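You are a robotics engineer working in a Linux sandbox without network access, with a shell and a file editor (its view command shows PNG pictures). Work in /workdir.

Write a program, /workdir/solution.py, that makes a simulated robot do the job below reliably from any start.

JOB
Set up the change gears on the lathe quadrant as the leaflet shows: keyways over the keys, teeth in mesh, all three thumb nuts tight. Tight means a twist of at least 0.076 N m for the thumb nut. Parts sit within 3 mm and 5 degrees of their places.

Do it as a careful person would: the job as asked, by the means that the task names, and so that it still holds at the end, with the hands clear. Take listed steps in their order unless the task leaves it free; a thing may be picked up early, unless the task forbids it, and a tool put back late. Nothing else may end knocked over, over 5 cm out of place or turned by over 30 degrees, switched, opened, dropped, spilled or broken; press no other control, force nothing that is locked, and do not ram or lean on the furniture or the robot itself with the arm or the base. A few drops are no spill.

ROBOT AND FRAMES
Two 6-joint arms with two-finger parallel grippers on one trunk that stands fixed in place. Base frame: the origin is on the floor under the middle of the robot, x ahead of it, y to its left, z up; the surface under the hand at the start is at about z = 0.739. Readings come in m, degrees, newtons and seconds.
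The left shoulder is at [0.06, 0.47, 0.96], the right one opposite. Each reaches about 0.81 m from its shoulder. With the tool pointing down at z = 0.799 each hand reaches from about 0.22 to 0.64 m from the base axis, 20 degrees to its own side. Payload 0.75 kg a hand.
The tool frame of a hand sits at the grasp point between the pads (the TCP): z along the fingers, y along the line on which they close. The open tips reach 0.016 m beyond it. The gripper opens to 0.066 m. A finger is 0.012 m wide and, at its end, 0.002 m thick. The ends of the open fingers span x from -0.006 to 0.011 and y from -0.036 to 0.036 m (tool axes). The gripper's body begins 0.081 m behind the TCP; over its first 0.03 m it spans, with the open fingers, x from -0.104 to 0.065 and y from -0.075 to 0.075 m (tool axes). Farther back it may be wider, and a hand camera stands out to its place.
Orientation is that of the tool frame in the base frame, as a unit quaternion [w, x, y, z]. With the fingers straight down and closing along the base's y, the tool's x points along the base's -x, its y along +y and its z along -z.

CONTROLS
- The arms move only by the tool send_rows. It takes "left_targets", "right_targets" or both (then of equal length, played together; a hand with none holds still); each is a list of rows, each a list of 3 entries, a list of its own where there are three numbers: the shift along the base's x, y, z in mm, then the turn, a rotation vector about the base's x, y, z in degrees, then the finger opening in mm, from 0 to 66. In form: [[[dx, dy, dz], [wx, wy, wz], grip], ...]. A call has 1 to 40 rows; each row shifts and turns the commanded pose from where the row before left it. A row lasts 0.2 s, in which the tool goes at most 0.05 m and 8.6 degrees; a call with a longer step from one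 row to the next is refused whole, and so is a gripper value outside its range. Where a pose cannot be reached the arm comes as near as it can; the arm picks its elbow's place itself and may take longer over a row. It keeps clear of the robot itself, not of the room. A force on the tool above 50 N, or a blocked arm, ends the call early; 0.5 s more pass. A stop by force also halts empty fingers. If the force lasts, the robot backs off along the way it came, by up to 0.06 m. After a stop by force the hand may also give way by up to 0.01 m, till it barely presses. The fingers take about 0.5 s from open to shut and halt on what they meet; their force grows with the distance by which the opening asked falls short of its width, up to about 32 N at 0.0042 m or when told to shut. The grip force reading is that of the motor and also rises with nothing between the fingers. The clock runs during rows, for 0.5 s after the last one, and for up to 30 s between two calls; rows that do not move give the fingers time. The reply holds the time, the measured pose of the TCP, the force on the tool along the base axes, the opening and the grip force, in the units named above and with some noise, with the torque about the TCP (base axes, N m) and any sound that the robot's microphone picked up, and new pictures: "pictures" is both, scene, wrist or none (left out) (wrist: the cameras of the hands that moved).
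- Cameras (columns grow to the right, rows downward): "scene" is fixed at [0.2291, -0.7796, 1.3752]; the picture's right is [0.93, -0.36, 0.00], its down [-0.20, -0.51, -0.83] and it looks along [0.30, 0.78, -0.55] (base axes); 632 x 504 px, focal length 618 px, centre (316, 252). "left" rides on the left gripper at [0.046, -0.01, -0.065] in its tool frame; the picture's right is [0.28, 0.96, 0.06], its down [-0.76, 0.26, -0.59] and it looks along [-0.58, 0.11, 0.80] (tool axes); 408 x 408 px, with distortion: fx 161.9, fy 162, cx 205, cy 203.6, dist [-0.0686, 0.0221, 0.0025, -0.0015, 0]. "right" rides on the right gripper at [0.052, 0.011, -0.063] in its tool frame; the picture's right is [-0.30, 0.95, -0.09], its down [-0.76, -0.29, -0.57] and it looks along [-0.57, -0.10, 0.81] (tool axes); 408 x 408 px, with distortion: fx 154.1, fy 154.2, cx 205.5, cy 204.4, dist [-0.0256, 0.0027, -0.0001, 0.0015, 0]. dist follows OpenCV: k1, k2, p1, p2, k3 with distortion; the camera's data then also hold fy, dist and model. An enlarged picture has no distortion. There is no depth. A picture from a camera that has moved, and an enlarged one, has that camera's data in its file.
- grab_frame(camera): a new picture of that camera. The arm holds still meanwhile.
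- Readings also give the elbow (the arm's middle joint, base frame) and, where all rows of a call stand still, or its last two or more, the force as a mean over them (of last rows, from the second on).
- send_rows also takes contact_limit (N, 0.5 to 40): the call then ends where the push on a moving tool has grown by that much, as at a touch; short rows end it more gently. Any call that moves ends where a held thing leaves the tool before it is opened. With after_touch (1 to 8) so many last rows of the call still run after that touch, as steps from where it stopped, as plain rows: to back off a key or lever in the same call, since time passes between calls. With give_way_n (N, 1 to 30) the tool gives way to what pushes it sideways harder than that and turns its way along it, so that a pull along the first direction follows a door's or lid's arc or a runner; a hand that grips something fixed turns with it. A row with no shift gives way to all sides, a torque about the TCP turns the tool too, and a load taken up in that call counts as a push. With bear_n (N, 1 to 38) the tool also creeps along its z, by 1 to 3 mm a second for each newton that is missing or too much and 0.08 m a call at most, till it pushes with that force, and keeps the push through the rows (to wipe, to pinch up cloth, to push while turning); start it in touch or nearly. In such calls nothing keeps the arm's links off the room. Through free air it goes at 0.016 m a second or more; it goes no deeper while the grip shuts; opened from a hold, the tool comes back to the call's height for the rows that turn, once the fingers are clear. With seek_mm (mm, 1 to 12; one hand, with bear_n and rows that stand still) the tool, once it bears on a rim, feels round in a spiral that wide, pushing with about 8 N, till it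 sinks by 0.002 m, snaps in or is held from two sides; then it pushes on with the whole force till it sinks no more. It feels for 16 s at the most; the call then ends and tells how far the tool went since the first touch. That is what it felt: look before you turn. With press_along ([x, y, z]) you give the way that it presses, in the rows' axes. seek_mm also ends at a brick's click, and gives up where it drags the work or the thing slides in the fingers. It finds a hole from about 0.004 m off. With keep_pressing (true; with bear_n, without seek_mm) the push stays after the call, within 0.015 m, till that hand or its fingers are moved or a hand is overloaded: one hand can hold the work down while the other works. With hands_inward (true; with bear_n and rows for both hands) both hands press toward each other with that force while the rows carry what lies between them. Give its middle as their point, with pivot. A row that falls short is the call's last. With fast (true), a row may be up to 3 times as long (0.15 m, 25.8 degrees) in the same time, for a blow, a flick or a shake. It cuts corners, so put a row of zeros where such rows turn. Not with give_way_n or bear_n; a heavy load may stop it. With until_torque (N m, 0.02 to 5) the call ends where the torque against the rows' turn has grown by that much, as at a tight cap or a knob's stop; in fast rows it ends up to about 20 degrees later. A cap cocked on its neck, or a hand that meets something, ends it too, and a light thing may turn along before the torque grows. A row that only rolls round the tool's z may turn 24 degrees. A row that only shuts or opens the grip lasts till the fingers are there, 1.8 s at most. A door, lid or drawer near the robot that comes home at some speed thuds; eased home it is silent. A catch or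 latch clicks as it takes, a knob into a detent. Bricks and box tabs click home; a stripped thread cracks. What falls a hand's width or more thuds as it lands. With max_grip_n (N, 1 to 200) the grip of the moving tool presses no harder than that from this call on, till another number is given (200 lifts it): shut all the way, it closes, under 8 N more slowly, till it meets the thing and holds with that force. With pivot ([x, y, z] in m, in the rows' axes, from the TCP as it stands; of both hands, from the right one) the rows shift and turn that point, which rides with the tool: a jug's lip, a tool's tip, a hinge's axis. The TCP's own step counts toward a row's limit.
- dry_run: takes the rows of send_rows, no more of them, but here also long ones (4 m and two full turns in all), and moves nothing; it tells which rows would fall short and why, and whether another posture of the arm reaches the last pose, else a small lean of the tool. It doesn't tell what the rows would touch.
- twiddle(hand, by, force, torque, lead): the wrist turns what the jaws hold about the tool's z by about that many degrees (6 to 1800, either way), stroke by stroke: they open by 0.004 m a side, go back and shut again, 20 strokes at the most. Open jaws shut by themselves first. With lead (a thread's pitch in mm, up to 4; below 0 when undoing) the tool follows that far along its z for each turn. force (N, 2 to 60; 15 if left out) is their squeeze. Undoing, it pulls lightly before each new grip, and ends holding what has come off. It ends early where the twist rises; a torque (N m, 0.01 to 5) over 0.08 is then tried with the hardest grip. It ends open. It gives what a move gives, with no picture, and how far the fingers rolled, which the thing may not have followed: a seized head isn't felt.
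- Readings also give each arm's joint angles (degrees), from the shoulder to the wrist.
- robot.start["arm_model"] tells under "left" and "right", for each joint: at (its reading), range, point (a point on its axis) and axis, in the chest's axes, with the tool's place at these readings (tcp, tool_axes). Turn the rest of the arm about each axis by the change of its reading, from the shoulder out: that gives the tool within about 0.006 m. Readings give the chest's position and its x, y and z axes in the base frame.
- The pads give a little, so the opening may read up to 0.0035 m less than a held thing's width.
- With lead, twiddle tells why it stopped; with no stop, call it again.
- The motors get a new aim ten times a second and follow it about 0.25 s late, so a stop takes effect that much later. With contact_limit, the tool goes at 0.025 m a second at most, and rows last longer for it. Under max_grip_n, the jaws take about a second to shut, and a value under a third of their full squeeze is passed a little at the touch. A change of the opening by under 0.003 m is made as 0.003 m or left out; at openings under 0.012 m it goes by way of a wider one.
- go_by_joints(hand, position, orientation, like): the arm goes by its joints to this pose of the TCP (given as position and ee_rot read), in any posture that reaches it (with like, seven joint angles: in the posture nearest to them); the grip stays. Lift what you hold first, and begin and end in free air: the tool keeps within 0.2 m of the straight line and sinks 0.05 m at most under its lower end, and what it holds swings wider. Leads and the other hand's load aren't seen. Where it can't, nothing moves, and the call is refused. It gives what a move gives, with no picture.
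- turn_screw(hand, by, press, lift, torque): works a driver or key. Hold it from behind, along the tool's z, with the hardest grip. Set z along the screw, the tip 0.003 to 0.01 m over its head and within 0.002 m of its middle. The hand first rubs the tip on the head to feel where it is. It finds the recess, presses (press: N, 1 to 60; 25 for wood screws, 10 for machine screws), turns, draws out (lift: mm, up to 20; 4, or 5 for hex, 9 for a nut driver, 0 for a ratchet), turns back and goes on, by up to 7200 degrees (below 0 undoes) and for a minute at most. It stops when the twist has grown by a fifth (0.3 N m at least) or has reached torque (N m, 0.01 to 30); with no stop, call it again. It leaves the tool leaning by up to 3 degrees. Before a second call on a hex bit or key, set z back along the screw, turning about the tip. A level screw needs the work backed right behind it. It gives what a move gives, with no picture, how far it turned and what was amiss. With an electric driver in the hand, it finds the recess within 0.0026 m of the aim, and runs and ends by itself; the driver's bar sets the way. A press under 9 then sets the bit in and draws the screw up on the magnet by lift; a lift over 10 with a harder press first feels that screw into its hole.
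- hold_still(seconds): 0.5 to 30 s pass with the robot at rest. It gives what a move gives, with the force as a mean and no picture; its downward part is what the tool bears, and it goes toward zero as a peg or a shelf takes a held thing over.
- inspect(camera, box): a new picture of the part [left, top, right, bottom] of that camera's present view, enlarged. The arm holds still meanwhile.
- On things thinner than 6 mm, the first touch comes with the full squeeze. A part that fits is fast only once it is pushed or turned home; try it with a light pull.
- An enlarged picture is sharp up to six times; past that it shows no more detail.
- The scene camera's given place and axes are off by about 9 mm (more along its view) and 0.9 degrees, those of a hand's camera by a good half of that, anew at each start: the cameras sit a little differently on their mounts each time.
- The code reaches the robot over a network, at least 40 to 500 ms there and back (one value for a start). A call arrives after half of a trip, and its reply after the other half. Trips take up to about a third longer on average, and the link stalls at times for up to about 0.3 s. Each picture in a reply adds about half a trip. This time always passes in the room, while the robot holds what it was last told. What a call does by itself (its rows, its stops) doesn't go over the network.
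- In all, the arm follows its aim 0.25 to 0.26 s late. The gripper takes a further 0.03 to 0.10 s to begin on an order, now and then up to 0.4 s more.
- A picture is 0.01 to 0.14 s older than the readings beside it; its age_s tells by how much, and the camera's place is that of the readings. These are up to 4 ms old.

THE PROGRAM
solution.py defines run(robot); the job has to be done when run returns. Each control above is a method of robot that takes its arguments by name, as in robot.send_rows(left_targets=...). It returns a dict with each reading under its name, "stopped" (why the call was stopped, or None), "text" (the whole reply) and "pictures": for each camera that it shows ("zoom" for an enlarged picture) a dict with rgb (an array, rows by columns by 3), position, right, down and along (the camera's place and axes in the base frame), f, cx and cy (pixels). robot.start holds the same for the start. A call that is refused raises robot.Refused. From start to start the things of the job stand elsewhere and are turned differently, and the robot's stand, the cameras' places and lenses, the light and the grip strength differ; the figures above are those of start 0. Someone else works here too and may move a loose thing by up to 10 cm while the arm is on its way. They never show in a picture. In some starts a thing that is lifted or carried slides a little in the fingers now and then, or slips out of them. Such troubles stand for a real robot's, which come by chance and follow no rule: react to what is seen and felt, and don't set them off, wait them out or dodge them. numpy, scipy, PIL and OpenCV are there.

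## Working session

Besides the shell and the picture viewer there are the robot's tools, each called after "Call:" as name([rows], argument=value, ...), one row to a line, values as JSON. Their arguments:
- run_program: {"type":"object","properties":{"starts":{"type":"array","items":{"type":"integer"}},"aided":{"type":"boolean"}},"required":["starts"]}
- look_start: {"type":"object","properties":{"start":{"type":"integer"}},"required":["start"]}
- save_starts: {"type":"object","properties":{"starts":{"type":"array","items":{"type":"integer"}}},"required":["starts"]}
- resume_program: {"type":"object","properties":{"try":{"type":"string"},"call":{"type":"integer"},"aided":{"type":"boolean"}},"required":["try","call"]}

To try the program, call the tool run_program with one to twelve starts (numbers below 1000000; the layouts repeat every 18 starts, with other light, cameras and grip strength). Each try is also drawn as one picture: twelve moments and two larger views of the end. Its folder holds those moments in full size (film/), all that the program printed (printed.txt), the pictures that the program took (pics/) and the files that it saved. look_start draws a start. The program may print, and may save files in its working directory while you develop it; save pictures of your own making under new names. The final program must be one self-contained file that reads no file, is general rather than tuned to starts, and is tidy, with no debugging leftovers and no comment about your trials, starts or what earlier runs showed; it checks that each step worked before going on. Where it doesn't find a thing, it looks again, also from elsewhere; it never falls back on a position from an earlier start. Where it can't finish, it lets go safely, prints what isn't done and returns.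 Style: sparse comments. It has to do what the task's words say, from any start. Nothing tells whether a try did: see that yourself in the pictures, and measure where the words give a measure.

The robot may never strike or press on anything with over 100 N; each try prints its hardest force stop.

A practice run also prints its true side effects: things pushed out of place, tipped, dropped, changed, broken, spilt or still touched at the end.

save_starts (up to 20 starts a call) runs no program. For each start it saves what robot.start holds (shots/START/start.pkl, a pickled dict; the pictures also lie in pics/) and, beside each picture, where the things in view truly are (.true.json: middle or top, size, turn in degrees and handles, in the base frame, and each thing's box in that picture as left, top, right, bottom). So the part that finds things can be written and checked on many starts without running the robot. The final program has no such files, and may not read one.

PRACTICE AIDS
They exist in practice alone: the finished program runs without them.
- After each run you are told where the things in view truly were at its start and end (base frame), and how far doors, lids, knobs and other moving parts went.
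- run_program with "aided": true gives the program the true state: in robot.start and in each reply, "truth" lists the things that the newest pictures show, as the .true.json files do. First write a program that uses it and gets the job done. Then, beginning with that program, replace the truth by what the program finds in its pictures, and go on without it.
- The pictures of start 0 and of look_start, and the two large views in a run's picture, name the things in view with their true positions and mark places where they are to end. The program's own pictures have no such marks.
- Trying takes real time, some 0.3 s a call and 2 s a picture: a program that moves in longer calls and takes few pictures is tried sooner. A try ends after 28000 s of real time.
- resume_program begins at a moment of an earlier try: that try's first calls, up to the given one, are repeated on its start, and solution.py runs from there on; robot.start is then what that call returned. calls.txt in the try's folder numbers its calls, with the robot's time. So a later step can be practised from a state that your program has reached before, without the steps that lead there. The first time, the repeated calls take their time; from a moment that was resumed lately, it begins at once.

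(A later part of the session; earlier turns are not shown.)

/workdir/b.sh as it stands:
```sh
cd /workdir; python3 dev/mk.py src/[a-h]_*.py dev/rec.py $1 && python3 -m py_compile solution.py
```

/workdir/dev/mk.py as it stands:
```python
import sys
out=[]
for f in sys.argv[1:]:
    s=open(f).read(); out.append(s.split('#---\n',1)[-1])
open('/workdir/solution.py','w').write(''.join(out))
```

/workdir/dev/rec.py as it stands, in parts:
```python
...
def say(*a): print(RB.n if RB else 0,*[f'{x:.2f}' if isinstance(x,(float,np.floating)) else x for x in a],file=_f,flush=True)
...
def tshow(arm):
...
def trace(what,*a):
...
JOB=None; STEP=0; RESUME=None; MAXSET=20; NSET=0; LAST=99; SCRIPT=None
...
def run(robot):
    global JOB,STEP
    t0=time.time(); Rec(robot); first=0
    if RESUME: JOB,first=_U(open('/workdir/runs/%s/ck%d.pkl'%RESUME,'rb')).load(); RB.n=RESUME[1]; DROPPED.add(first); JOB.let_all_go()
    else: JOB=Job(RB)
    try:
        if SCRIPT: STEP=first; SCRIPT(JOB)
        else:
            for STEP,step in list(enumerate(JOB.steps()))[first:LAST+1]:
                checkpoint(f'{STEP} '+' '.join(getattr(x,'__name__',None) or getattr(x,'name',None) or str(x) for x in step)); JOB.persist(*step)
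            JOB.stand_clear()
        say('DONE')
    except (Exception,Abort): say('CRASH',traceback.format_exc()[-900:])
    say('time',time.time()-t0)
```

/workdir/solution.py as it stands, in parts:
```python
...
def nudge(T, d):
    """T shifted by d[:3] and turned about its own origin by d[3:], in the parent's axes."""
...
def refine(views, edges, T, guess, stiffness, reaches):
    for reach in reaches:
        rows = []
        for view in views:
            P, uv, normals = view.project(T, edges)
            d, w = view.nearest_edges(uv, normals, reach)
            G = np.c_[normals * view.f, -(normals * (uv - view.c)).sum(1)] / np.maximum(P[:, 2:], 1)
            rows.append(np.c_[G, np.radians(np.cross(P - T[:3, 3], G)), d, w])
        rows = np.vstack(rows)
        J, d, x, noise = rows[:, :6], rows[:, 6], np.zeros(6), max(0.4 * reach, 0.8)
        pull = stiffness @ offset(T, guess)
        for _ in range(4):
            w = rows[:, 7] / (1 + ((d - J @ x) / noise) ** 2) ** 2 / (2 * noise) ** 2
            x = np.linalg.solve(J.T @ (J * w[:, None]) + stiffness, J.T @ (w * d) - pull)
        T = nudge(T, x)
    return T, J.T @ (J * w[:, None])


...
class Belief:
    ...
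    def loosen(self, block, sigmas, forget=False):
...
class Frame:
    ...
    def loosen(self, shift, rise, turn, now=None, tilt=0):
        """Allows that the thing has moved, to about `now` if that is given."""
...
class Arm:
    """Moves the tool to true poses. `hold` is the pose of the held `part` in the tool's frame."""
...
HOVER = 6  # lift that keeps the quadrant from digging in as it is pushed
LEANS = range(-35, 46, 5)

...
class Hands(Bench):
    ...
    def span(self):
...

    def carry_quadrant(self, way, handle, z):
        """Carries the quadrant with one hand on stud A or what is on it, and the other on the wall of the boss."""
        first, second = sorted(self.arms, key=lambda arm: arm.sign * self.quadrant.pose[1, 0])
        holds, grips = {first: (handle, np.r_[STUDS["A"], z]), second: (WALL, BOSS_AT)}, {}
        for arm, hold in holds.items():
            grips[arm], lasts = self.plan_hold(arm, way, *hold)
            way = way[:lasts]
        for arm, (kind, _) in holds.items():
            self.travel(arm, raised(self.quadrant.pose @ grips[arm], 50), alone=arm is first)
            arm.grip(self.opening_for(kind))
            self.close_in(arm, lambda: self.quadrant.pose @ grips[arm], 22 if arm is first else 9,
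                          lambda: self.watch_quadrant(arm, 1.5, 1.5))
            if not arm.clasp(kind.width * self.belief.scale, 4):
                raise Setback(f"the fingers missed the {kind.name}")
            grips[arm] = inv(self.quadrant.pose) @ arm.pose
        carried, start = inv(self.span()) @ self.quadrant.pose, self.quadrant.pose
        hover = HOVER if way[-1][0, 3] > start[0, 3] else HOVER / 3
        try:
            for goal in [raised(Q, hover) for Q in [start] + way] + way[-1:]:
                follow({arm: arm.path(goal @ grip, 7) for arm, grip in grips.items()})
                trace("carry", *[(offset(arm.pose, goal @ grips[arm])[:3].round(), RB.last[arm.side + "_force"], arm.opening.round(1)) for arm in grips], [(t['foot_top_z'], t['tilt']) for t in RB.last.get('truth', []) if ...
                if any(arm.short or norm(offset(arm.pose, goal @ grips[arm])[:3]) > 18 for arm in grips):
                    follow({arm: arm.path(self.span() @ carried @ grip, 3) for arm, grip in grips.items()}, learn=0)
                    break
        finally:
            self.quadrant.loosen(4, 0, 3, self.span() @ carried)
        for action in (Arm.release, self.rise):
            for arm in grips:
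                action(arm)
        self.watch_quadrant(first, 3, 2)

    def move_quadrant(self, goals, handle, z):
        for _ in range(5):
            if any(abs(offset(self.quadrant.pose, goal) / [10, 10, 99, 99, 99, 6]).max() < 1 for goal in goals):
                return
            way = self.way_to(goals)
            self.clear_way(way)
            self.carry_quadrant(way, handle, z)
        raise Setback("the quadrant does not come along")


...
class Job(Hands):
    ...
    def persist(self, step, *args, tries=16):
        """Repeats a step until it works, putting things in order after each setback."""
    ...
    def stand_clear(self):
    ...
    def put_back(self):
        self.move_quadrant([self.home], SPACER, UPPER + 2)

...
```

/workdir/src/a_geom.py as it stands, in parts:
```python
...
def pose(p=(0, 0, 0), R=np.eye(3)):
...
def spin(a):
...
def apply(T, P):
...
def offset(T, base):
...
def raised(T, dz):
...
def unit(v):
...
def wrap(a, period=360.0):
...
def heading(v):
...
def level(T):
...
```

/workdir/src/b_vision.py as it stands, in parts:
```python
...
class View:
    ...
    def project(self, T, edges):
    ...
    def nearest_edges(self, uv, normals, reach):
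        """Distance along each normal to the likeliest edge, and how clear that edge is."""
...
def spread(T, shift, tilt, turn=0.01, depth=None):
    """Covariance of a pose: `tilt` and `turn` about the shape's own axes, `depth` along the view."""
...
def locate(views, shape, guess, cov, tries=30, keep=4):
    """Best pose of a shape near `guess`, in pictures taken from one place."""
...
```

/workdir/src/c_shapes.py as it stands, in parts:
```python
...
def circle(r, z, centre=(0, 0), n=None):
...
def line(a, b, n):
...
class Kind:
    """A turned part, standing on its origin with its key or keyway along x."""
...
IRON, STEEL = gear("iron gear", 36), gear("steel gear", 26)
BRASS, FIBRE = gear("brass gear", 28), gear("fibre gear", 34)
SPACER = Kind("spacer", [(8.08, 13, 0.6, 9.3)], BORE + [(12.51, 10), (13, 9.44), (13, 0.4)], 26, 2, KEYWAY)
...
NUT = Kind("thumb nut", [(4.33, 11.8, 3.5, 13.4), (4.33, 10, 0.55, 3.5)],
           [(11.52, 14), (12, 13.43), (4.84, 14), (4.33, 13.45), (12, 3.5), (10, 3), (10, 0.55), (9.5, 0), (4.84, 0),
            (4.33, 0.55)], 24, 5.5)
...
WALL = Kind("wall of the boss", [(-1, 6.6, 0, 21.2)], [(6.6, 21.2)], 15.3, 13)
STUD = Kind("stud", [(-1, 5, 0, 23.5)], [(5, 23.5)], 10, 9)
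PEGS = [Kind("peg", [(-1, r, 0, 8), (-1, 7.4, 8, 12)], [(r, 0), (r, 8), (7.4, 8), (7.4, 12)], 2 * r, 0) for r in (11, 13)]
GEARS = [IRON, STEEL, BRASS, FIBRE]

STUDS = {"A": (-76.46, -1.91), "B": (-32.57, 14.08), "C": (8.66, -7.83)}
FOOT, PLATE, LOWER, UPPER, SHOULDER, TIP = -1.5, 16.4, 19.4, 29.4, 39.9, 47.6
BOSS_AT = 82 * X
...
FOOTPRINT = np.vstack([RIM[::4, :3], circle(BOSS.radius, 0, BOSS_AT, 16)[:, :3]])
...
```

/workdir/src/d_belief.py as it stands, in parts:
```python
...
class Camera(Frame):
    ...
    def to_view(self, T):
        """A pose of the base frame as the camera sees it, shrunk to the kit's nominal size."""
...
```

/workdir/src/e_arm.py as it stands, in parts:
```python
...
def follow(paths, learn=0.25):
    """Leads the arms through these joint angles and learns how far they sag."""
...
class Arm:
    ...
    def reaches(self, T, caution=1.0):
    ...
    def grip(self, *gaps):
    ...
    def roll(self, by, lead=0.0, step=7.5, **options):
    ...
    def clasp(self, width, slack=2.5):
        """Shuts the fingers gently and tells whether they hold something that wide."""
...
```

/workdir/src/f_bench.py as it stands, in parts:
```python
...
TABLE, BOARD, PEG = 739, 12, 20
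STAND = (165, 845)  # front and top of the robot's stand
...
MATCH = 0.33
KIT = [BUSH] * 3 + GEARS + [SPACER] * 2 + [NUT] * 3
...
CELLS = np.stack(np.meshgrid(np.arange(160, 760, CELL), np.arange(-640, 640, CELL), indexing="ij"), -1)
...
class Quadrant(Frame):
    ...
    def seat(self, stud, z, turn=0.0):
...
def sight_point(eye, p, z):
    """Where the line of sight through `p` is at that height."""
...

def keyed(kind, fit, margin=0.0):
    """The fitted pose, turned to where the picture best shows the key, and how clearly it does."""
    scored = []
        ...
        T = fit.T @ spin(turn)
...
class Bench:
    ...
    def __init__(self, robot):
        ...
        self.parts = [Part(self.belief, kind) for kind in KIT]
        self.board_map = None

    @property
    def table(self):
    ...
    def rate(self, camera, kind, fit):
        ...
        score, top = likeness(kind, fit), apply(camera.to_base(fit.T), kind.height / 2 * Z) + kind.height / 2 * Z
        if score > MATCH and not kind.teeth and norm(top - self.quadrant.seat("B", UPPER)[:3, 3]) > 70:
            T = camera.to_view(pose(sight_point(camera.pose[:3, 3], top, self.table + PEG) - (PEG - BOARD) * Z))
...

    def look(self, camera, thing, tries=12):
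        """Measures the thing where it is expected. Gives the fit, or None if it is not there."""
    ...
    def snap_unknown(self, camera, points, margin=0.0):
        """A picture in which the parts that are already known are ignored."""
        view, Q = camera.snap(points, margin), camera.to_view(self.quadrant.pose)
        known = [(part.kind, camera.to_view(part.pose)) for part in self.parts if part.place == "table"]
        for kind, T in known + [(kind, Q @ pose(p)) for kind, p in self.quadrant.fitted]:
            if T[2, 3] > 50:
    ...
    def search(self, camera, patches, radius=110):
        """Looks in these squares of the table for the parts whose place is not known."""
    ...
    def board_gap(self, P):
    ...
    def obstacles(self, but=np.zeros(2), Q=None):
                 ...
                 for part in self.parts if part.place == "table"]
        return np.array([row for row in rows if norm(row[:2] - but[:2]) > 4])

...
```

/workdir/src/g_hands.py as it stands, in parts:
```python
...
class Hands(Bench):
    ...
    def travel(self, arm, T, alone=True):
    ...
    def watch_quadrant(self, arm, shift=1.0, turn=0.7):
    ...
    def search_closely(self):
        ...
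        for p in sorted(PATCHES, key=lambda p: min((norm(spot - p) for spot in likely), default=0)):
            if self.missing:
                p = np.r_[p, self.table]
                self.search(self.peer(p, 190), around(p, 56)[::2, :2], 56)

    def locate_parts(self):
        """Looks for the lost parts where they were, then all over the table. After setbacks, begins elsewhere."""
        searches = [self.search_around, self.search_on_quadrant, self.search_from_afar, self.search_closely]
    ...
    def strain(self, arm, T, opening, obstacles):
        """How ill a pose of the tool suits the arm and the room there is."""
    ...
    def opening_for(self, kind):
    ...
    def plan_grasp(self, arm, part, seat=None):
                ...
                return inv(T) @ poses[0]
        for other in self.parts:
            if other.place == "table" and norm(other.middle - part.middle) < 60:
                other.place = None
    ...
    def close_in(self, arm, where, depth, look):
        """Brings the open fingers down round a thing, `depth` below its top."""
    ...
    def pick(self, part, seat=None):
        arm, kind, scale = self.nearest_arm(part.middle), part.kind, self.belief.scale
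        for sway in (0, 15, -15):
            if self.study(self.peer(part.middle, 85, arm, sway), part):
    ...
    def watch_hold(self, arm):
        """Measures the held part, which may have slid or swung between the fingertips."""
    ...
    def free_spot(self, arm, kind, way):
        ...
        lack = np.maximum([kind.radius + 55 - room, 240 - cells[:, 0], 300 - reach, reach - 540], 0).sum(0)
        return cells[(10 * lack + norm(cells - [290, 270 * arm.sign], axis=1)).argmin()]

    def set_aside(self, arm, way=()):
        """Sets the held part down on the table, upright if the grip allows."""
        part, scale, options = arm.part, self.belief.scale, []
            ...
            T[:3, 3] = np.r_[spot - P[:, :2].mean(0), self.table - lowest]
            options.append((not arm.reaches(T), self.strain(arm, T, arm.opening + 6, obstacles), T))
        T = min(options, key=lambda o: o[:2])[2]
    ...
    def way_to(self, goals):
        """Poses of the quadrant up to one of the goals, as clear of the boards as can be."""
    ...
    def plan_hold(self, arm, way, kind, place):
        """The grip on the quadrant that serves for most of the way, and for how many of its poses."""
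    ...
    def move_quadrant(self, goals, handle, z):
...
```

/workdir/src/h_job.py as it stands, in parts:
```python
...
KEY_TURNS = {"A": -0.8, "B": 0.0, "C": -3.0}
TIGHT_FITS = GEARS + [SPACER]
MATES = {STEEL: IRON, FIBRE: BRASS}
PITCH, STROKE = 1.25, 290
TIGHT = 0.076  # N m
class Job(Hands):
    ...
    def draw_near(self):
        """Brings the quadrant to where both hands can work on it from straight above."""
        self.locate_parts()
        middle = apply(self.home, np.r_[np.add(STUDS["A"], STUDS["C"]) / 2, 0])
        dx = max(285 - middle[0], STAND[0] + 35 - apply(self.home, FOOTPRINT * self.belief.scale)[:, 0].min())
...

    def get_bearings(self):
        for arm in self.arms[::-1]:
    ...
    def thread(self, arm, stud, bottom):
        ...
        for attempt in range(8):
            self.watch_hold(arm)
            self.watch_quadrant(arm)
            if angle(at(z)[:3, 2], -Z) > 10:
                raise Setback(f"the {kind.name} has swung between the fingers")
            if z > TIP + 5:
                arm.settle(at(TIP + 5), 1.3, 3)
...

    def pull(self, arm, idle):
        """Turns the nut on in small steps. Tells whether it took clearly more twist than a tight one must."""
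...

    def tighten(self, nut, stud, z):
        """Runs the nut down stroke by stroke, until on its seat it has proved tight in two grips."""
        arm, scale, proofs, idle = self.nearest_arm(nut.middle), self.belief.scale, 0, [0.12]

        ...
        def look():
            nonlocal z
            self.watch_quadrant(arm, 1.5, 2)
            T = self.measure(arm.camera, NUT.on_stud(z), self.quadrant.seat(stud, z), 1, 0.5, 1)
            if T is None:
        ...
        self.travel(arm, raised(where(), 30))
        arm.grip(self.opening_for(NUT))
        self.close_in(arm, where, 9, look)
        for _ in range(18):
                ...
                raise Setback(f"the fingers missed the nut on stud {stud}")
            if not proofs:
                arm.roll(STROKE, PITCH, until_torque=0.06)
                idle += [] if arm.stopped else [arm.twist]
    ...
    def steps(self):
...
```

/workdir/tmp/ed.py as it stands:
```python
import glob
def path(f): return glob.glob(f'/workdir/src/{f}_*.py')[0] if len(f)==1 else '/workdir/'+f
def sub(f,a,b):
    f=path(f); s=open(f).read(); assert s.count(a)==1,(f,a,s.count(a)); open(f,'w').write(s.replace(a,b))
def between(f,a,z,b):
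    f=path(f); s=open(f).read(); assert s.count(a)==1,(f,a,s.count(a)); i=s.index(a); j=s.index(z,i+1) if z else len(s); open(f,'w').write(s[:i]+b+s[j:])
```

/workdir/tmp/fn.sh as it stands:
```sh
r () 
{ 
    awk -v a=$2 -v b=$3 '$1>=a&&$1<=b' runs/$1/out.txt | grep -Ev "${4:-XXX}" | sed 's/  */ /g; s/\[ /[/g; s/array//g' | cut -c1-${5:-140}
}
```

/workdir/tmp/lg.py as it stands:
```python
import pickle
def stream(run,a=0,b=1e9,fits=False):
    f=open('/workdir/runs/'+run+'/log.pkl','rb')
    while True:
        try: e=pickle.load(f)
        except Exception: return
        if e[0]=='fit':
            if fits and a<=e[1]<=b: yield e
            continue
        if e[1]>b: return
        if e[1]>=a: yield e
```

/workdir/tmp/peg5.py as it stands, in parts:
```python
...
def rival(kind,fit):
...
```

```bash
cd /workdir && . tmp/fn.sh; r 045_start40 815 872 "PEG" 170; cd tmp; cat mv.py; python3 mv.py 045_start40 820 840
```

```text
818 rolled A 42.12 -143.90 0.18 21.00 False F5 q-95 nut 294,44 787 y73 t0
821 look left quadrant 0.42 seen 0.59 inn [-0.4 1.4 -0. 0.3 -0.1 0.1] err [5.3 2.1 0.1 0.6]
822 measure left thumb nut 0.72 seen 1.00 inn [0.2 -0.5 -0.9 -0.2 -0.1 -0. ] err [5. 1.9 -1.8 -72.4]
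825 TEXT ['stopped in row 6 (left hand): the torque grew by the amount asked; the commanded pose is now the measured one']
825 rolled A 41.29 107.32 -0.18 20.80 True F-0 q-97 nut 295,44 786 y38 t0
826 pull 0.15 0.24 20.80 F0 q-97 nut 295,45 786 y37 t0
829 look left quadrant 0.44 seen 0.59 inn [-2.1 1.5 -0.2 0.2 -0. -2.4] err [5.3 2.3 -0. 0.2]
830 measure left thumb nut 0.73 seen 1.00 inn [0. -0.5 -0.2 -0.2 -0.1 -0. ] err [4.9 0.9 -1. -36.7]
839 SETBACK the fingers missed the nut on stud A
844 look left quadrant 0.42 seen 0.79 inn [4.4 -3. 0.6 0.1 0.5 -2.8] err [4.4 1.4 0.7 0.5]
845 measure left thumb nut 0.61 seen 1.00 inn [-0.5 0.4 0.7 0. 0.2 -0. ] err [4.2 1.4 -0.2 -37. ]
845 EXAMINE thumb nut A [-0.3 -0.5 41.8 -0.2 0. 0.6] F0 q-100 nut 303,42 786 y38 t0
849 look left quadrant 0.49 seen 0.66 inn [-0.3 0.4 -0.7 -0. 0. -0.3] err [4.4 1.6 -0.4 0.2]
850 measure left thumb nut 0.71 seen 1.00 inn [-0.2 -0.4 -0.8 -0.1 -0.1 -0. ] err [4.6 1. -1. -37.8]
852 look left quadrant 0.48 seen 0.62 inn [0.3 0.2 -0.2 0. 0.1 0.1] err [4.7 1.8 0. 0.3]
853 measure left thumb nut 0.72 seen 1.00 inn [-0.1 -0.4 0.3 -0.2 -0.2 -0. ] err [4.8 1.2 -0.7 -37.7]
858 close_in [-0.5 -1.4 0.2 -0.2 -0.1 -0. ]
864 TEXT ['stopped in row 3 (left hand): the torque grew by the amount asked; the commanded pose is now the measured one']
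864 rolled A 41.34 142.54 -0.25 21.00 True F-1 q-106 nut 305,41 786 y41 t0
865 pull 0.12 0.05 21.00 F1 q-106 nut 305,41 786 y39 t0
866 pull 0.12 0.22 21.00 F-0 q-107 nut 305,41 786 y38 t0
867 pull 0.12 0.25 21.00 F-0 q-109 nut 305,41 786 y37 t0
870 look left quadrant 0.33 seen 0.59 inn [-4.5 -1.7 0. 0.4 -0.3 2.2] err [10.6 -1.8 0.2 11.5]
871 measure left thumb nut 0.17 seen 0.79 inn [0.8 0.5 0.9 -0. 0. 0. ] err [-3.3 1.6 0.2 -25.5]
871 SETBACK the nut is not seen on stud A
from sl import *
def show(run,a,b):
    for e in load(run):
        if e[0]=='send_rows' and a<=e[1]<=b:
            r=e[3]
            for s in('left','right'):
                rows=e[2].get(s+'_targets')
                if rows: print(e[1],s[0],len(rows),np.sum([x[0] for x in rows],0).round(1),(np.array(r[s+'_position'])*1000).round(1),r[s+'_force'],r[s+'_opening'],r['stopped'] or '')
a=sys.argv[1:]
while a: show(a[0],int(a[1]),int(a[2])); a=a[3:]; print()
820 l 14 [0. 0. 0.] [293.7  43.5 803.7] [0.6, -0.7, 0.6] 0.0321 
823 l 1 [ 2.9 -0.6 10.9] [294.7  43.3 807.3] [4.3, -8.8, -3.8] 0.0321 
824 l 6 [0. 0. 0.] [294.9  43.7 807.6] [5.3, -10.2, 0.5] 0.0208 
825 l 39 [ 0. -0. -1.] [296.2  44.5 807.5] [0.3, 1.0, -0.2] 0.0208 stopped in row 6 (left hand): the torque grew by the amount asked; the commanded pose is now the measured one
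826 l 1 [0. 0. 0.] [296.2  44.5 807.5] [-0.7, -0.3, 0.0] 0.0208 
827 l 1 [0. 0. 0.] [296.3  44.5 807.5] [-0.4, 1.5, -1.3] 0.0317 
828 l 2 [0. 0. 0.] [297.1  46.6 807.4] [-3.1, 5.5, -0.1] 0.0317 
831 l 1 [ 5.7 -9.   7.8] [301.3  37.6 816.8] [-3.6, 9.0, 0.5] 0.0317 
832 l 4 [-2.   7.  -6.4] [300.5  39.5 815.2] [0.6, -2.6, 3.0] 0.0317 
833 l 3 [-1.2  0.9 -2.1] [300.8  39.9 814.6] [3.3, -5.0, 9.1] 0.0317 
834 l 3 [-3.4 -0.5 -1.4] [300.7  40.  814.6] [4.4, -4.5, 6.9] 0.0315 
835 l 3 [-1.2  1.2 -2.6] [300.6  40.1 814.6] [4.1, -5.4, 10.7] 0.0315 
836 l 3 [-1.   1.1 -2. ] [300.6  40.1 814.6] [4.1, -4.9, 12.6] 0.0315 
837 l 3 [-1.9  0.7 -2. ] [300.4  40.2 814.6] [1.8, 0.4, 11.2] 0.0313 
838 l 3 [-1.7  0.9 -2. ] [300.4  40.2 814.6] [5.7, -5.5, 12.3] 0.0313 
839 l 6 [0. 0. 0.] [292.7  39.3 814.3] [1.4, -2.7, 14.4] 0.0 
840 l 8 [  1.9 -10.4  58.2] [292.   40.  844.6] [0.7, -0.3, -5.2] 0.0 
```

```bash
cd /workdir/tmp; cat > ts.py <<'E'
from lg import *; import glob,numpy as np,sys
np.set_printoptions(precision=1,suppress=True,linewidth=200)
for d in sorted(glob.glob('/workdir/runs/'+sys.argv[1]+'_start*')):
    run=d.split('/')[-1]; st=None; out=[]
    for e in stream(run,600):
        if e[0]!='send_rows': continue
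        r=e[3]
        if r['stopped'] and 'torque' in r['stopped']:
            s='left' if 'left_targets' in e[2] else 'right'; st=np.array(r[s+'_position'])*1000; last=st; n=e[1]; continue
        if st is not None and s+'_targets' in e[2]:
            c=np.sum([x[0] for x in e[2][s+'_targets']],0); p=np.array(r[s+'_position'])*1000
            if np.abs(c).max()>0.01:
                print(run,n,s[0],'drift',last-st,'cmd',c,'moved',p-last); st=None
            last=p
E
python3 ts.py 045 | sed 's/  */ /g'
```

```text
045_start26 733 l drift [0.4 2.5 1.8] cmd [ 5.1 -5.6 12.9] moved [ 1.2 -4.1 1.9]
045_start26 877 l drift [2.4 1.3 2.9] cmd [ 5. -5.1 13.7] moved [ 1.5 -2.3 0.8]
045_start26 1041 r drift [ 3. -0.1 2.8] cmd [-0.4 4.7 12.2] moved [-0.6 2.7 2.3]
045_start27 1117 l drift [-1.7 -1.3 -2.7] cmd [-0.8 -1.7 7.3] moved [2.5 1.2 4.2]
045_start27 1253 r drift [-2.4 0. 0.1] cmd [-5.5 4.3 6.2] moved [-3.1 0.5 0.1]
045_start27 1371 r drift [ 1.7 -0.9 -3.3] cmd [ 4.6 5.3 15.9] moved [0.5 3.3 9.6]
045_start29 878 l drift [ 0.6 0.9 -0.1] cmd [-5.6 -7.7 6.6] moved [-4. -6.1 0.1]
045_start29 992 l drift [-3. -1.3 -6.7] cmd [ 0.2 -7.1 15.5] moved [ 2.9 -4.8 14.5]
045_start29 1128 r drift [-0.5 0.7 0.1] cmd [3.8 0.8 7.6] moved [1.5 1.6 0.4]
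045_start37 789 l drift [ 1.5 1.3 -0.1] cmd [ 4.3 -4.5 7.3] moved [ 1.5 -1.5 1.2]
045_start37 914 l drift [0.3 1.7 0. ] cmd [ 3.4 -7.1 6. ] moved [ 3.4 -6. 5.2]
045_start37 1040 r drift [-1.8 1.8 -0.1] cmd [ 5.6 4.8 15. ] moved [5.4 4. 6.4]
045_start38 881 l drift [1.9 2.6 2.1] cmd [5.9 1.5 4.8] moved [ 1.5 -3. -0.5]
045_start38 1037 l drift [1.3 2.5 2.7] cmd [ 2.3 -4. 13.8] moved [ 1.2 -2.1 1. ]
045_start38 1220 r drift [-3.3 0.6 3. ] cmd [-1.5 1.5 12.3] moved [1.5 1.4 2.9]
045_start39 815 l drift [ 0.8 0.4 -0.1] cmd [ 3.1 -10.9 13.4] moved [ 3.1 -7.1 7.1]
045_start40 825 l drift [ 0.9 2.1 -0.1] cmd [ 5.7 -9. 7.8] moved [ 4.2 -9. 9.4]
045_start40 864 l drift [ 0.4 1.6 -0.2] cmd [ 6.1 -6. 65.7] moved [ 2.9 -5.1 54.5]
045_start40 896 l drift [ 0.8 0.2 -0.3] cmd [ 0.9 -9. 12.4] moved [-0.5 -3.4 1.4]
045_start40 1047 l drift [1.5 2.3 2.2] cmd [ 4.8 -0.8 -0.6] moved [ 2.1 -4.2 0.6]
045_start40 1178 r drift [ 2.6 -0.8 2.6] cmd [-2.8 1.4 13. ] moved [-2.5 0.6 4.8]
045_start41 875 l drift [1.9 1.8 1.8] cmd [ 5.4 -4.1 12.6] moved [ 1.1 -2.6 1. ]
045_start41 1025 l drift [2.7 0.6 3.3] cmd [ 4.3 -3.7 15.7] moved [ 1.2 -1.6 0. ]
045_start41 1170 r drift [-2.8 -1.9 2. ] cmd [-4.6 -1.3 3.1] moved [ 0.6 0.8 -0.9]
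045_start45 966 l drift [1.4 1.7 2. ] cmd [10.3 2. 12.5] moved [4.6 0.8 0.2]
045_start45 1091 r drift [-1.7 0.8 3.5] cmd [-3.1 3.4 13.7] moved [0.7 1. 2.2]
045_start45 1205 r drift [ 2. -0.7 -3.2] cmd [ 4.5 4.9 13.4] moved [1.7 4.4 8.9]
045_start48 3313 l drift [-2.2 0.1 1.6] cmd [-2.5 -2.8 6.5] moved [ 1.2 -1.2 -2. ]
045_start48 3456 l drift [0. 1.2 2.9] cmd [ 5.3 -5.7 11.6] moved [ 1.5 -4.5 1.7]
045_start52 944 l drift [-2.4 -0.6 2.1] cmd [ 5.1 -1.4 12.3] moved [5.8 0.5 1.4]
045_start52 1084 r drift [-2.8 0.2 2.6] cmd [-3.3 3. 7. ] moved [ 1.6 1.4 -2.1]
045_start52 1215 r drift [-2.3 -1.9 -0.2] cmd [2.7 7.7 3. ] moved [3. 6.9 4.6]
```

```bash
cd /workdir/tmp && cat > e2.py <<'E'
from ed import *
# knurl, pegs
sub('c','GEARS = [IRON','KNURL = np.vstack([line([x, y, 4], [x, y, 13], 3) for x, y in circle(11.8, 0, n=40)[:, :2]])\nGEARS = [IRON')
sub('c','''PEGS = [Kind("peg", [(-1, r, 0, 8), (-1, 7.4, 8, 12)], [(r, 0), (r, 8), (7.4, 8), (7.4, 12)], 2 * r, 0) for r in (11, 13)]''',
'''PEGS = [Kind("peg", [(-1, r, 0, 8), (-1, 7.4, 8, 12)], [(r, 0), (r, 8), (7.4, 8), (7.4, 12)], 2 * r, 0)
        for r in (11, 13)]''')
sub('f','''def keyed(kind, fit''','''def knurled(fit):
    """How much of a nut's knurl the picture shows, which is most from the side."""
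    view, ribs = fit.views[0], KNURL[KNURL[:, :2] @ unit(inv(fit.T)[:3, 3])[:2] > 6]
    reach = max(0.9 * view.f / norm(fit.T[:3, 3]), 2)
    return view.nearest_edges(*view.project(fit.T, ribs)[1:], reach)[1].sum() / 40 if len(ribs) else 0


def keyed(kind, fit''')
sub('f','''        self.board_map = None
''','''        self.board_map, self.pegs = None, []
''')
between('f','''        if score > MATCH and not kind.teeth and norm(top''','''    def look(''','''        if kind.teeth or norm(top - self.quadrant.seat("B", UPPER)[:3, 3]) < 90:
            return score
        score += 0.15 * knurled(fit) if kind is NUT else 0
        T = camera.to_view(pose(sight_point(camera.pose[:3, 3], top, self.table + PEG) - (PEG - BOARD) * Z))
        rivals = (locate(fit.views, peg.body, T, spread(T, 2, 2, 1, 0.03 * norm(T[:3, 3])), 6, 2) for peg in PEGS)
        return 0 if score > MATCH and any(rival.merit > fit.merit + 0.06 for rival in rivals) else score

''')
sub('f','''"""A picture in which the parts that are already known are ignored."""''','''"""A picture in which the things that are already known are ignored."""''')
sub('f','''        for kind, T in known + [(kind, Q''','''        known += [(PEGS[1], camera.to_view(T)) for T in self.pegs]
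        for kind, T in known + [(kind, Q''')
sub('f','''        return np.array([row for row in rows''','''        rows += [[*T[:2, 3], PEGS[1].radius, T[2, 3] + PEGS[1].height] for T in self.pegs]
        return np.array([row for row in rows''')
sub('g','''        self.watch_hold(arm)
        return arm
''','''        self.watch_hold(arm)
        if kind in TIGHT_FITS and part.pose[2, 3] > self.table + PEG - 4 and self.board_gap(part.middle) < -30:
            self.pegs.append(raised(level(part.pose), BOARD - PEG))
        return arm
''')
sub('h','TIGHT_FITS = GEARS + [SPACER]\n','')
sub('c','GEARS = [IRON, STEEL, BRASS, FIBRE]\n','GEARS = [IRON, STEEL, BRASS, FIBRE]\nTIGHT_FITS = GEARS + [SPACER]\n')
# searches only for what is needed
sub('g','def locate_parts(self):','def locate_parts(self, *kinds):')
sub('g','''            if self.missing:
                search()''','''            if any(part.kind in kinds for part in self.missing):
                search()''')
sub('g','Looks for the lost parts where they were, then all over the table. After setbacks, begins elsewhere.','Looks for lost parts where they were, then all over the table. After setbacks, begins elsewhere.')
sub('h','''        self.locate_parts()
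        middle''','''        self.locate_parts(*KIT)
        middle''')
sub('h','''        self.locate_parts()
        loose''','''        self.locate_parts(kind)
        loose''')
# boards give way
sub('g','''        for other in self.parts:
            if other.place == "table" and norm''','''        self.board_map[norm(CELLS - part.middle[:2], axis=2) < 60] += 5
        for other in self.parts:
            if other.place == "table" and norm''')
sub('g','for sway in (0, 15, -15):','for sway in np.roll((0, 15, -15, 28, -28), -(self.setbacks // 2))[:3]:')
# lying parts
sub('g','[290, 270 * arm.sign]','[320, 270 * arm.sign]')
sub('g','"""Sets the held part down on the table, upright if the grip allows."""','"""Sets the held part down on the table: upright if the grip allows, else facing so that the next grip does."""')
sub('g','''            options.append((not arm.reaches(T), self.strain(arm, T, arm.opening + 6, obstacles), T))''','''            top = (T @ arm.hold)[:2, 2]
            awry = abs(top @ unit(spot - arm.chain.shoulder[:2]) - 0.7 * norm(top))
            options.append((not arm.reaches(T), self.strain(arm, T, arm.opening + 6, obstacles) + 20 * awry, T))''')
# work pose
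between('h','''        middle = apply(self.home''','''    def get_bearings''','''        askew = wrap(heading(self.home[:3, 1]), 180)
        Q = self.home @ spin(np.clip(askew, 5, 25) - askew)
        middle = apply(Q, np.r_[np.add(STUDS["A"], STUDS["C"]) / 2, 0])
        dx = max(285 - middle[0], STAND[0] + 35 - apply(Q, FOOTPRINT * self.belief.scale)[:, 0].min())
        self.move_quadrant([pose([dx, y - middle[1], 0]) @ Q for y in (0, 15, -15)], STUD, PLATE)

''')
# tightening
between('h','    def pull(self','    def tighten','''    def wind(self, arm, step, idle):
        """Turns the nut on by a stroke, in steps. Tells whether it took clearly more twist than a tight one must."""
        turned, twists = 0, [0]
        while turned + step <= STROKE:
            by = 2.5 if twists[-1] > TIGHT else step
            arm.roll(by, PITCH)
            turned += by
            twists.append(arm.twist - np.median(idle))
            trace("wind", turned, np.median(idle), twists[-1], arm.opening, tshow(arm))
            if twists[-1] > 3 * TIGHT or min(twists[-2:]) > 1.5 * TIGHT:
                return True
            idle.append(arm.twist)
        return False

''')
between('h','''            if not proofs:
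''','''            arm.grip(self.opening_for(NUT))
            if proofs == 2''','''            step = 3 if proofs else 7 if z < SHOULDER + 2.6 else STROKE / 5
            proofs = proofs + 1 if self.wind(arm, step, idle) else 0
''')
sub('h','0, [0.12]','0, [0.12] * 3')
sub('h','self.watch_quadrant(arm, 1.5, 2)\n            T = self.measure','self.watch_quadrant(arm, 1.5, 2 + 4 * proofs)\n            T = self.measure')
sub('dev/rec.py',"RB.n=RESUME[1];","RB.n=RESUME[1]; JOB.__dict__.setdefault('pegs',[]);")
E
python3 e2.py; cat ../r.sh ../b.sh; cat > ../dev/s26.py <<'E'
def SCRIPT(J):
    way=J.way_to([J.home]); self=J
    first, second = J.arms
    holds, grips = {first: (SPACER, np.r_[STUDS["A"], UPPER+2]), second: (WALL, BOSS_AT)}, {}
    for arm, hold in holds.items():
        grips[arm], lasts = self.plan_hold(arm, way, *hold)
    for arm, (kind, _) in holds.items():
        self.travel(arm, raised(self.quadrant.pose @ grips[arm], 50), alone=arm is first)
        arm.grip(self.opening_for(kind))
        self.close_in(arm, lambda: self.quadrant.pose @ grips[arm], 22 if arm is first else 9, lambda: self.watch_quadrant(arm, 1.5, 1.5))
        arm.clasp(kind.width * self.belief.scale, 4)
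        grips[arm] = inv(self.quadrant.pose) @ arm.pose
    start=self.quadrant.pose
    def go(goal,h):
        follow({arm: arm.path(raised(goal,h) @ grip, 7) for arm, grip in grips.items()},learn=0)
        trace("carry", h, *[(offset(arm.pose, goal @ grips[arm])[:3].round(), RB.last[arm.side + "_force"], arm.opening.round(1)) for arm in grips], [(t['centre'],t['foot_top_z'], t['tilt']) for t in RB.last.get('truth', []) if 'quad' in t['name']])
    for h in (6,9,12,15,18): go(start,h)
    for h in (9,12,15,18,21): go(way[0],h)
    for h in (21,18): go(way[1],h)
    go(way[2],18); go(way[3],18); go(way[3],0)
E
cd ..; sh r.sh 045_start26 1060 dev/s26.py
```

```text
# r.sh RUN CALL [script] : build a solution that resumes from a checkpoint
cd /workdir; sh b.sh $3; echo "RESUME=('$1',$2)" >> solution.py; [ -n "$4" ] && echo "$4" >> solution.py; true
cd /workdir; python3 dev/mk.py src/[a-h]_*.py dev/rec.py $1 && python3 -m py_compile solution.py
```

Call:
resume_program(try="045_start26", call=1060, aided=true)

```text
start 26: the program ran to its end; ended at 1811 s after 43 calls; force stops 0; side effects: gears base is still touched; gears nut b is still touched; gears ring a is still touched; picture: runs/046_start26/film.png
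truly, at the start (base frame, m): lathe quadrant middle [0.483, -0.041, 0.776], turned -78.0 degrees; keyed bush middle [0.363, 0.357, 0.762], turned 71.0 degrees; keyed bush middle [0.415, 0.15, 0.762], turned 173.0 degrees; keyed bush middle [0.44, 0.23, 0.774], turned 163.0 degrees; small steel gear middle [0.609, -0.284, 0.774], turned 51.0 degrees; large iron gear middle [0.58, -0.375, 0.774], turned 103.0 degrees; small brass gear middle [0.603, 0.345, 0.774], turned 136.0 degrees; large fibre gear middle [0.608, 0.25, 0.774], turned 87.0 degrees; gear spacer middle [0.53, 0.294, 0.774], turned 155.0 degrees; gear spacer middle [0.522, -0.306, 0.774], turned 162.0 degrees; thumb nut middle [0.465, -0.221, 0.769], turned 18.0 degrees; thumb nut middle [0.371, -0.178, 0.757], turned 9.0 degrees; thumb nut middle [0.592, -0.117, 0.757], turned -176.0 degrees; gear parts board middle [0.539, 0.294, 0.761], turned -87.0 degrees; gear parts board middle [0.531, -0.309, 0.761], turned -108.0 degrees
truly, at the end (base frame, m): lathe quadrant middle [0.403, -0.026, 0.776], turned -77.0 degrees; keyed bush middle [0.396, -0.036, 0.781], turned -80.0 degrees; keyed bush middle [0.383, 0.051, 0.781], turned -82.0 degrees; keyed bush middle [0.409, 0.01, 0.781], turned -76.0 degrees; small steel gear middle [0.384, 0.051, 0.777], turned -82.0 degrees; large iron gear middle [0.409, 0.01, 0.777], turned -75.0 degrees; small brass gear middle [0.409, 0.01, 0.788], turned -78.0 degrees; large fibre gear middle [0.396, -0.037, 0.788], turned -80.0 degrees; gear spacer middle [0.384, 0.051, 0.788], turned -81.0 degrees; thumb nut middle [0.409, 0.011, 0.801], turned -147.0 degrees; thumb nut middle [0.383, 0.052, 0.801], turned -159.0 degrees; thumb nut middle [0.397, -0.036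, 0.801], turned -30.0 degrees; gear parts board middle [0.531, -0.309, 0.761], turned -108.0 degrees; gear parts board middle [0.539, 0.294, 0.761], turned -87.0 degrees; gear leaflet middle [0.801, 0.015, 0.883], turned -90.0 degrees
truly, parts that move: brown postal box left side turns from 90 (shut) to 0 (open) degrees: 0 at the start, 0 to 0 on the way, 0 at the end; brown postal box left back ear turns from 90 (shut) to 0 (open) degrees: 0 at the start, 0 to 0 on the way, 0 at the end; brown postal box left lid wing turns from 90 (shut) to 0 (open) degrees: 0 at the start, 0 to 0 on the way, 0 at the end
```

```bash
cd /workdir && . tmp/fn.sh; r 046_start26 1060 1300 "look" 260
```

```text
1062 hold on left 7.64 6 6 20.05 -90.00 0.68
1062 hold on right 6.69 6 6 14.95 90.00 0.67
1075 close_in [-0.3 0.8 -0.5 0.3 0.2 0.2]
1087 close_in [-0.8 -0.2 -0.5 -0.2 0.2 -0. ]
1089 carry 6 (([1., 1., 1.]), [7.5, -11.0, -9.6], 25.7) (([0., 0., 0.]), [3.4, 5.9, -9.8], 14.6) [([0.296, -0.028, 0.776], [0.75, 0.801], 0)]
1090 carry 9 (([1., 1., 1.]), [8.8, -12.2, -13.5], 25.7) (([-0., 0., 0.]), [3.3, 7.9, -14.2], 14.6) [([0.296, -0.028, 0.776], [0.75, 0.801], 0)]
1091 carry 12 (([-1., 1., 1.]), [6.4, -12.0, -17.5], 25.7) (([-3., 0., 0.]), [4.3, 11.0, -15.9], 14.6) [([0.294, -0.028, 0.776], [0.75, 0.801], 0)]
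1092 carry 15 (([-2., 1., 2.]), [4.3, -12.8, -20.3], 25.7) (([-4., -0., 3.]), [5.8, 12.4, -23.3], 14.6) [([0.292, -0.028, 0.777], [0.75, 0.804], 1)]
1093 carry 18 (([-5., 1., 2.]), [4.7, -12.4, -26.5], 25.7) (([-6., 0., 5.]), [2.3, 8.8, -23.9], 14.6) [([0.29, -0.027, 0.778], [0.75, 0.806], 1)]
1094 carry 9 (([-28., -5., 1.]), [-13.3, 7.1, -0.8], 25.7) (([-22., -2., 0.]), [-18.6, -15.2, 5.9], 14.5) [([0.301, -0.027, 0.776], [0.75, 0.801], 0)]
1095 carry 12 (([-14., -1., 2.]), [-6.2, -1.3, -18.6], 25.7) (([-11., -0., 4.]), [-4.5, 0.5, -14.6], 14.5) [([0.314, -0.024, 0.777], [0.75, 0.805], 1)]
1096 carry 15 (([-13., 0., 2.]), [-2.8, -5.9, -21.5], 25.7) (([-11., 0., 5.]), [-4.1, 4.2, -18.5], 14.5) [([0.315, -0.023, 0.778], [0.75, 0.805], 1)]
1097 carry 18 (([-14., 1., 3.]), [-3.8, -3.3, -22.8], 25.7) (([-11., 1., 5.]), [-0.5, 4.8, -19.6], 14.6) [([0.314, -0.022, 0.778], [0.75, 0.806], 1)]
1098 carry 21 (([-14., 1., 3.]), [-0.9, -7.8, -25.2], 25.7) (([-12., 2., 6.]), [1.4, 10.4, -21.6], 14.6) [([0.314, -0.022, 0.779], [0.75, 0.807], 1)]
1099 carry 21 (([-14., 1., 4.]), [-9.6, 3.9, -16.6], 25.7) (([-12., 1., 8.]), [-9.9, -2.3, -11.7], 14.5) [([0.345, -0.019, 0.78], [0.75, 0.81], 2)]
1100 carry 18 (([-12., 1., 4.]), [-5.2, 0.5, -19.7], 25.7) (([-10., 1., 8.]), [-3.9, 1.6, -15.7], 14.5) [([0.347, -0.019, 0.78], [0.749, 0.81], 2)]
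1101 carry 18 (([-19., -1., 2.]), [-12.7, 6.4, -9.5], 25.7) (([-16., 1., 2.]), [-10.5, -6.1, -10.5], 14.3) [([0.371, -0.021, 0.776], [0.75, 0.802], 0)]
1102 carry 18 (([-20., -2., 3.]), [-15.3, 10.9, -6.9], 25.7) (([-16., 0., 2.]), [-12.3, -8.0, -11.1], 14.4) [([0.402, -0.026, 0.776], [0.75, 0.801], 0)]
1103 carry 0 (([-19., -2., 1.]), [-19.2, 16.5, 11.7], 25.8) (([-14., 0., 1.]), [-18.2, -14.3, 13.8], 14.3) [([0.403, -0.026, 0.776], [0.75, 0.801], 0)]
1103 DONE
1103 time 311.06
```

```bash
cd /workdir/tmp && cat > e3.py <<'E'
from ed import *
between('g','''        carried, start = inv(self.span())''','''        for action in (Arm.release''','''        self.haul(grips, way)
''')
sub('g','''    def carry_quadrant(self''','''    def haul(self, grips, way):
        """Moves the gripped quadrant. The more it lags, the more the hands lead it and take of its weight."""
        start, lead = self.quadrant.pose, np.zeros(6)
        carried, lead[2] = inv(self.span()) @ start, HOVER if way[-1][0, 3] > start[0, 3] else HOVER / 3
        try:
            for goal in [start, *np.repeat(way, 2, 0), way[-1]]:
                follow({arm: arm.path(nudge(goal, lead) @ grip, 6) for arm, grip in grips.items()}, learn=0)
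                lag = offset(goal, self.span() @ carried)
                trace("carry", lag[[0,1,5]].round(), lead[[0,1,2,5]].round(), *[(offset(arm.pose, goal @ grips[arm])[:3].round(), RB.last[arm.side + "_force"], arm.opening.round(1)) for arm in grips], [(t['foot_top_z'], t['tilt']) for t in RB.last.get('truth', []) if 'quad' in t['name']])
                if norm(lag) > 42 or any(arm.short for arm in grips):
                    break
                lag[2] = max(norm(lag[:2]) - 14, 0)
                lead = np.clip(lead + 0.3 * lag, -MOST_LEAD, MOST_LEAD)
            follow({arm: arm.path(self.span() @ carried @ grip, 3) for arm, grip in grips.items()}, learn=0)
        finally:
            self.quadrant.loosen(4, 0, 3, self.span() @ carried)

    def carry_quadrant(self''')
sub('g','LEANS = range','MOST_LEAD = np.array([20, 20, 18, 0, 0, 6])\nLEANS = range')
sub('g','''        for _ in range(5):
            if any(abs(offset''','''        for _ in range(4):
            if any(abs(offset''')
sub('h','self.move_quadrant([self.home], SPACER, UPPER + 2)','self.persist(self.move_quadrant, [self.home], SPACER, UPPER + 2, tries=8)')
sub('dev/rec.py',"""say('CRASH',traceback.format_exc()[-900:])""","""say('CRASH',traceback.format_exc()[-900:]); JOB.stand_clear()""")
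E
python3 e3.py; cd ..; sh b.sh; cat tmp/fake.py | head -50; python3 -m pyflakes solution.py 2>&1 | head
```

```text
from sl import *
import os,builtins,time; os.chdir('/workdir')
from stats import truth
builtins.trace=lambda *a: print(*[f'{x:.2f}' if isinstance(x,float) else x for x in a],end=' | ')
from h_job import *
class FR:
    Refused=KeyError
    def __init__(s,n): s.start=pickle.load(open(f'shots/{n}/start.pkl','rb'))
def fake(n):
    j=Job(FR(n)); T=truth(n); q=[t for t in T if 'quad' in t['name']][0]
    j.belief.x[0]=q['size'][0]/.2218-1
    j.quadrant.put(raised(tpose(q),1.5),1,1,1); j.home=j.quadrant.pose
    for t in T:
        if t['name'] in KINDS:
            p=next(p for p in j.missing if p.kind is KINDS[t['name']]); p.put(tpose(t),1,1,1); p.place='table'
    free=np.ones(CELLS.shape[:2],np.uint8)
    for t in T:
        if 'board' in t['name']:
            P=apply(inv(tpose(t)),np.dstack([CELLS,0*CELLS[...,0]]))[...,:2]; free[(abs(P)<np.array(t['size'][:2])*500).all(-1)]=0
    o,i=(cv2.distanceTransform(m,cv2.DIST_L2,5) for m in (free,1-free)); j.board_map=CELL*(o-i)
    return j
python3.13: No module named pyflakes
```

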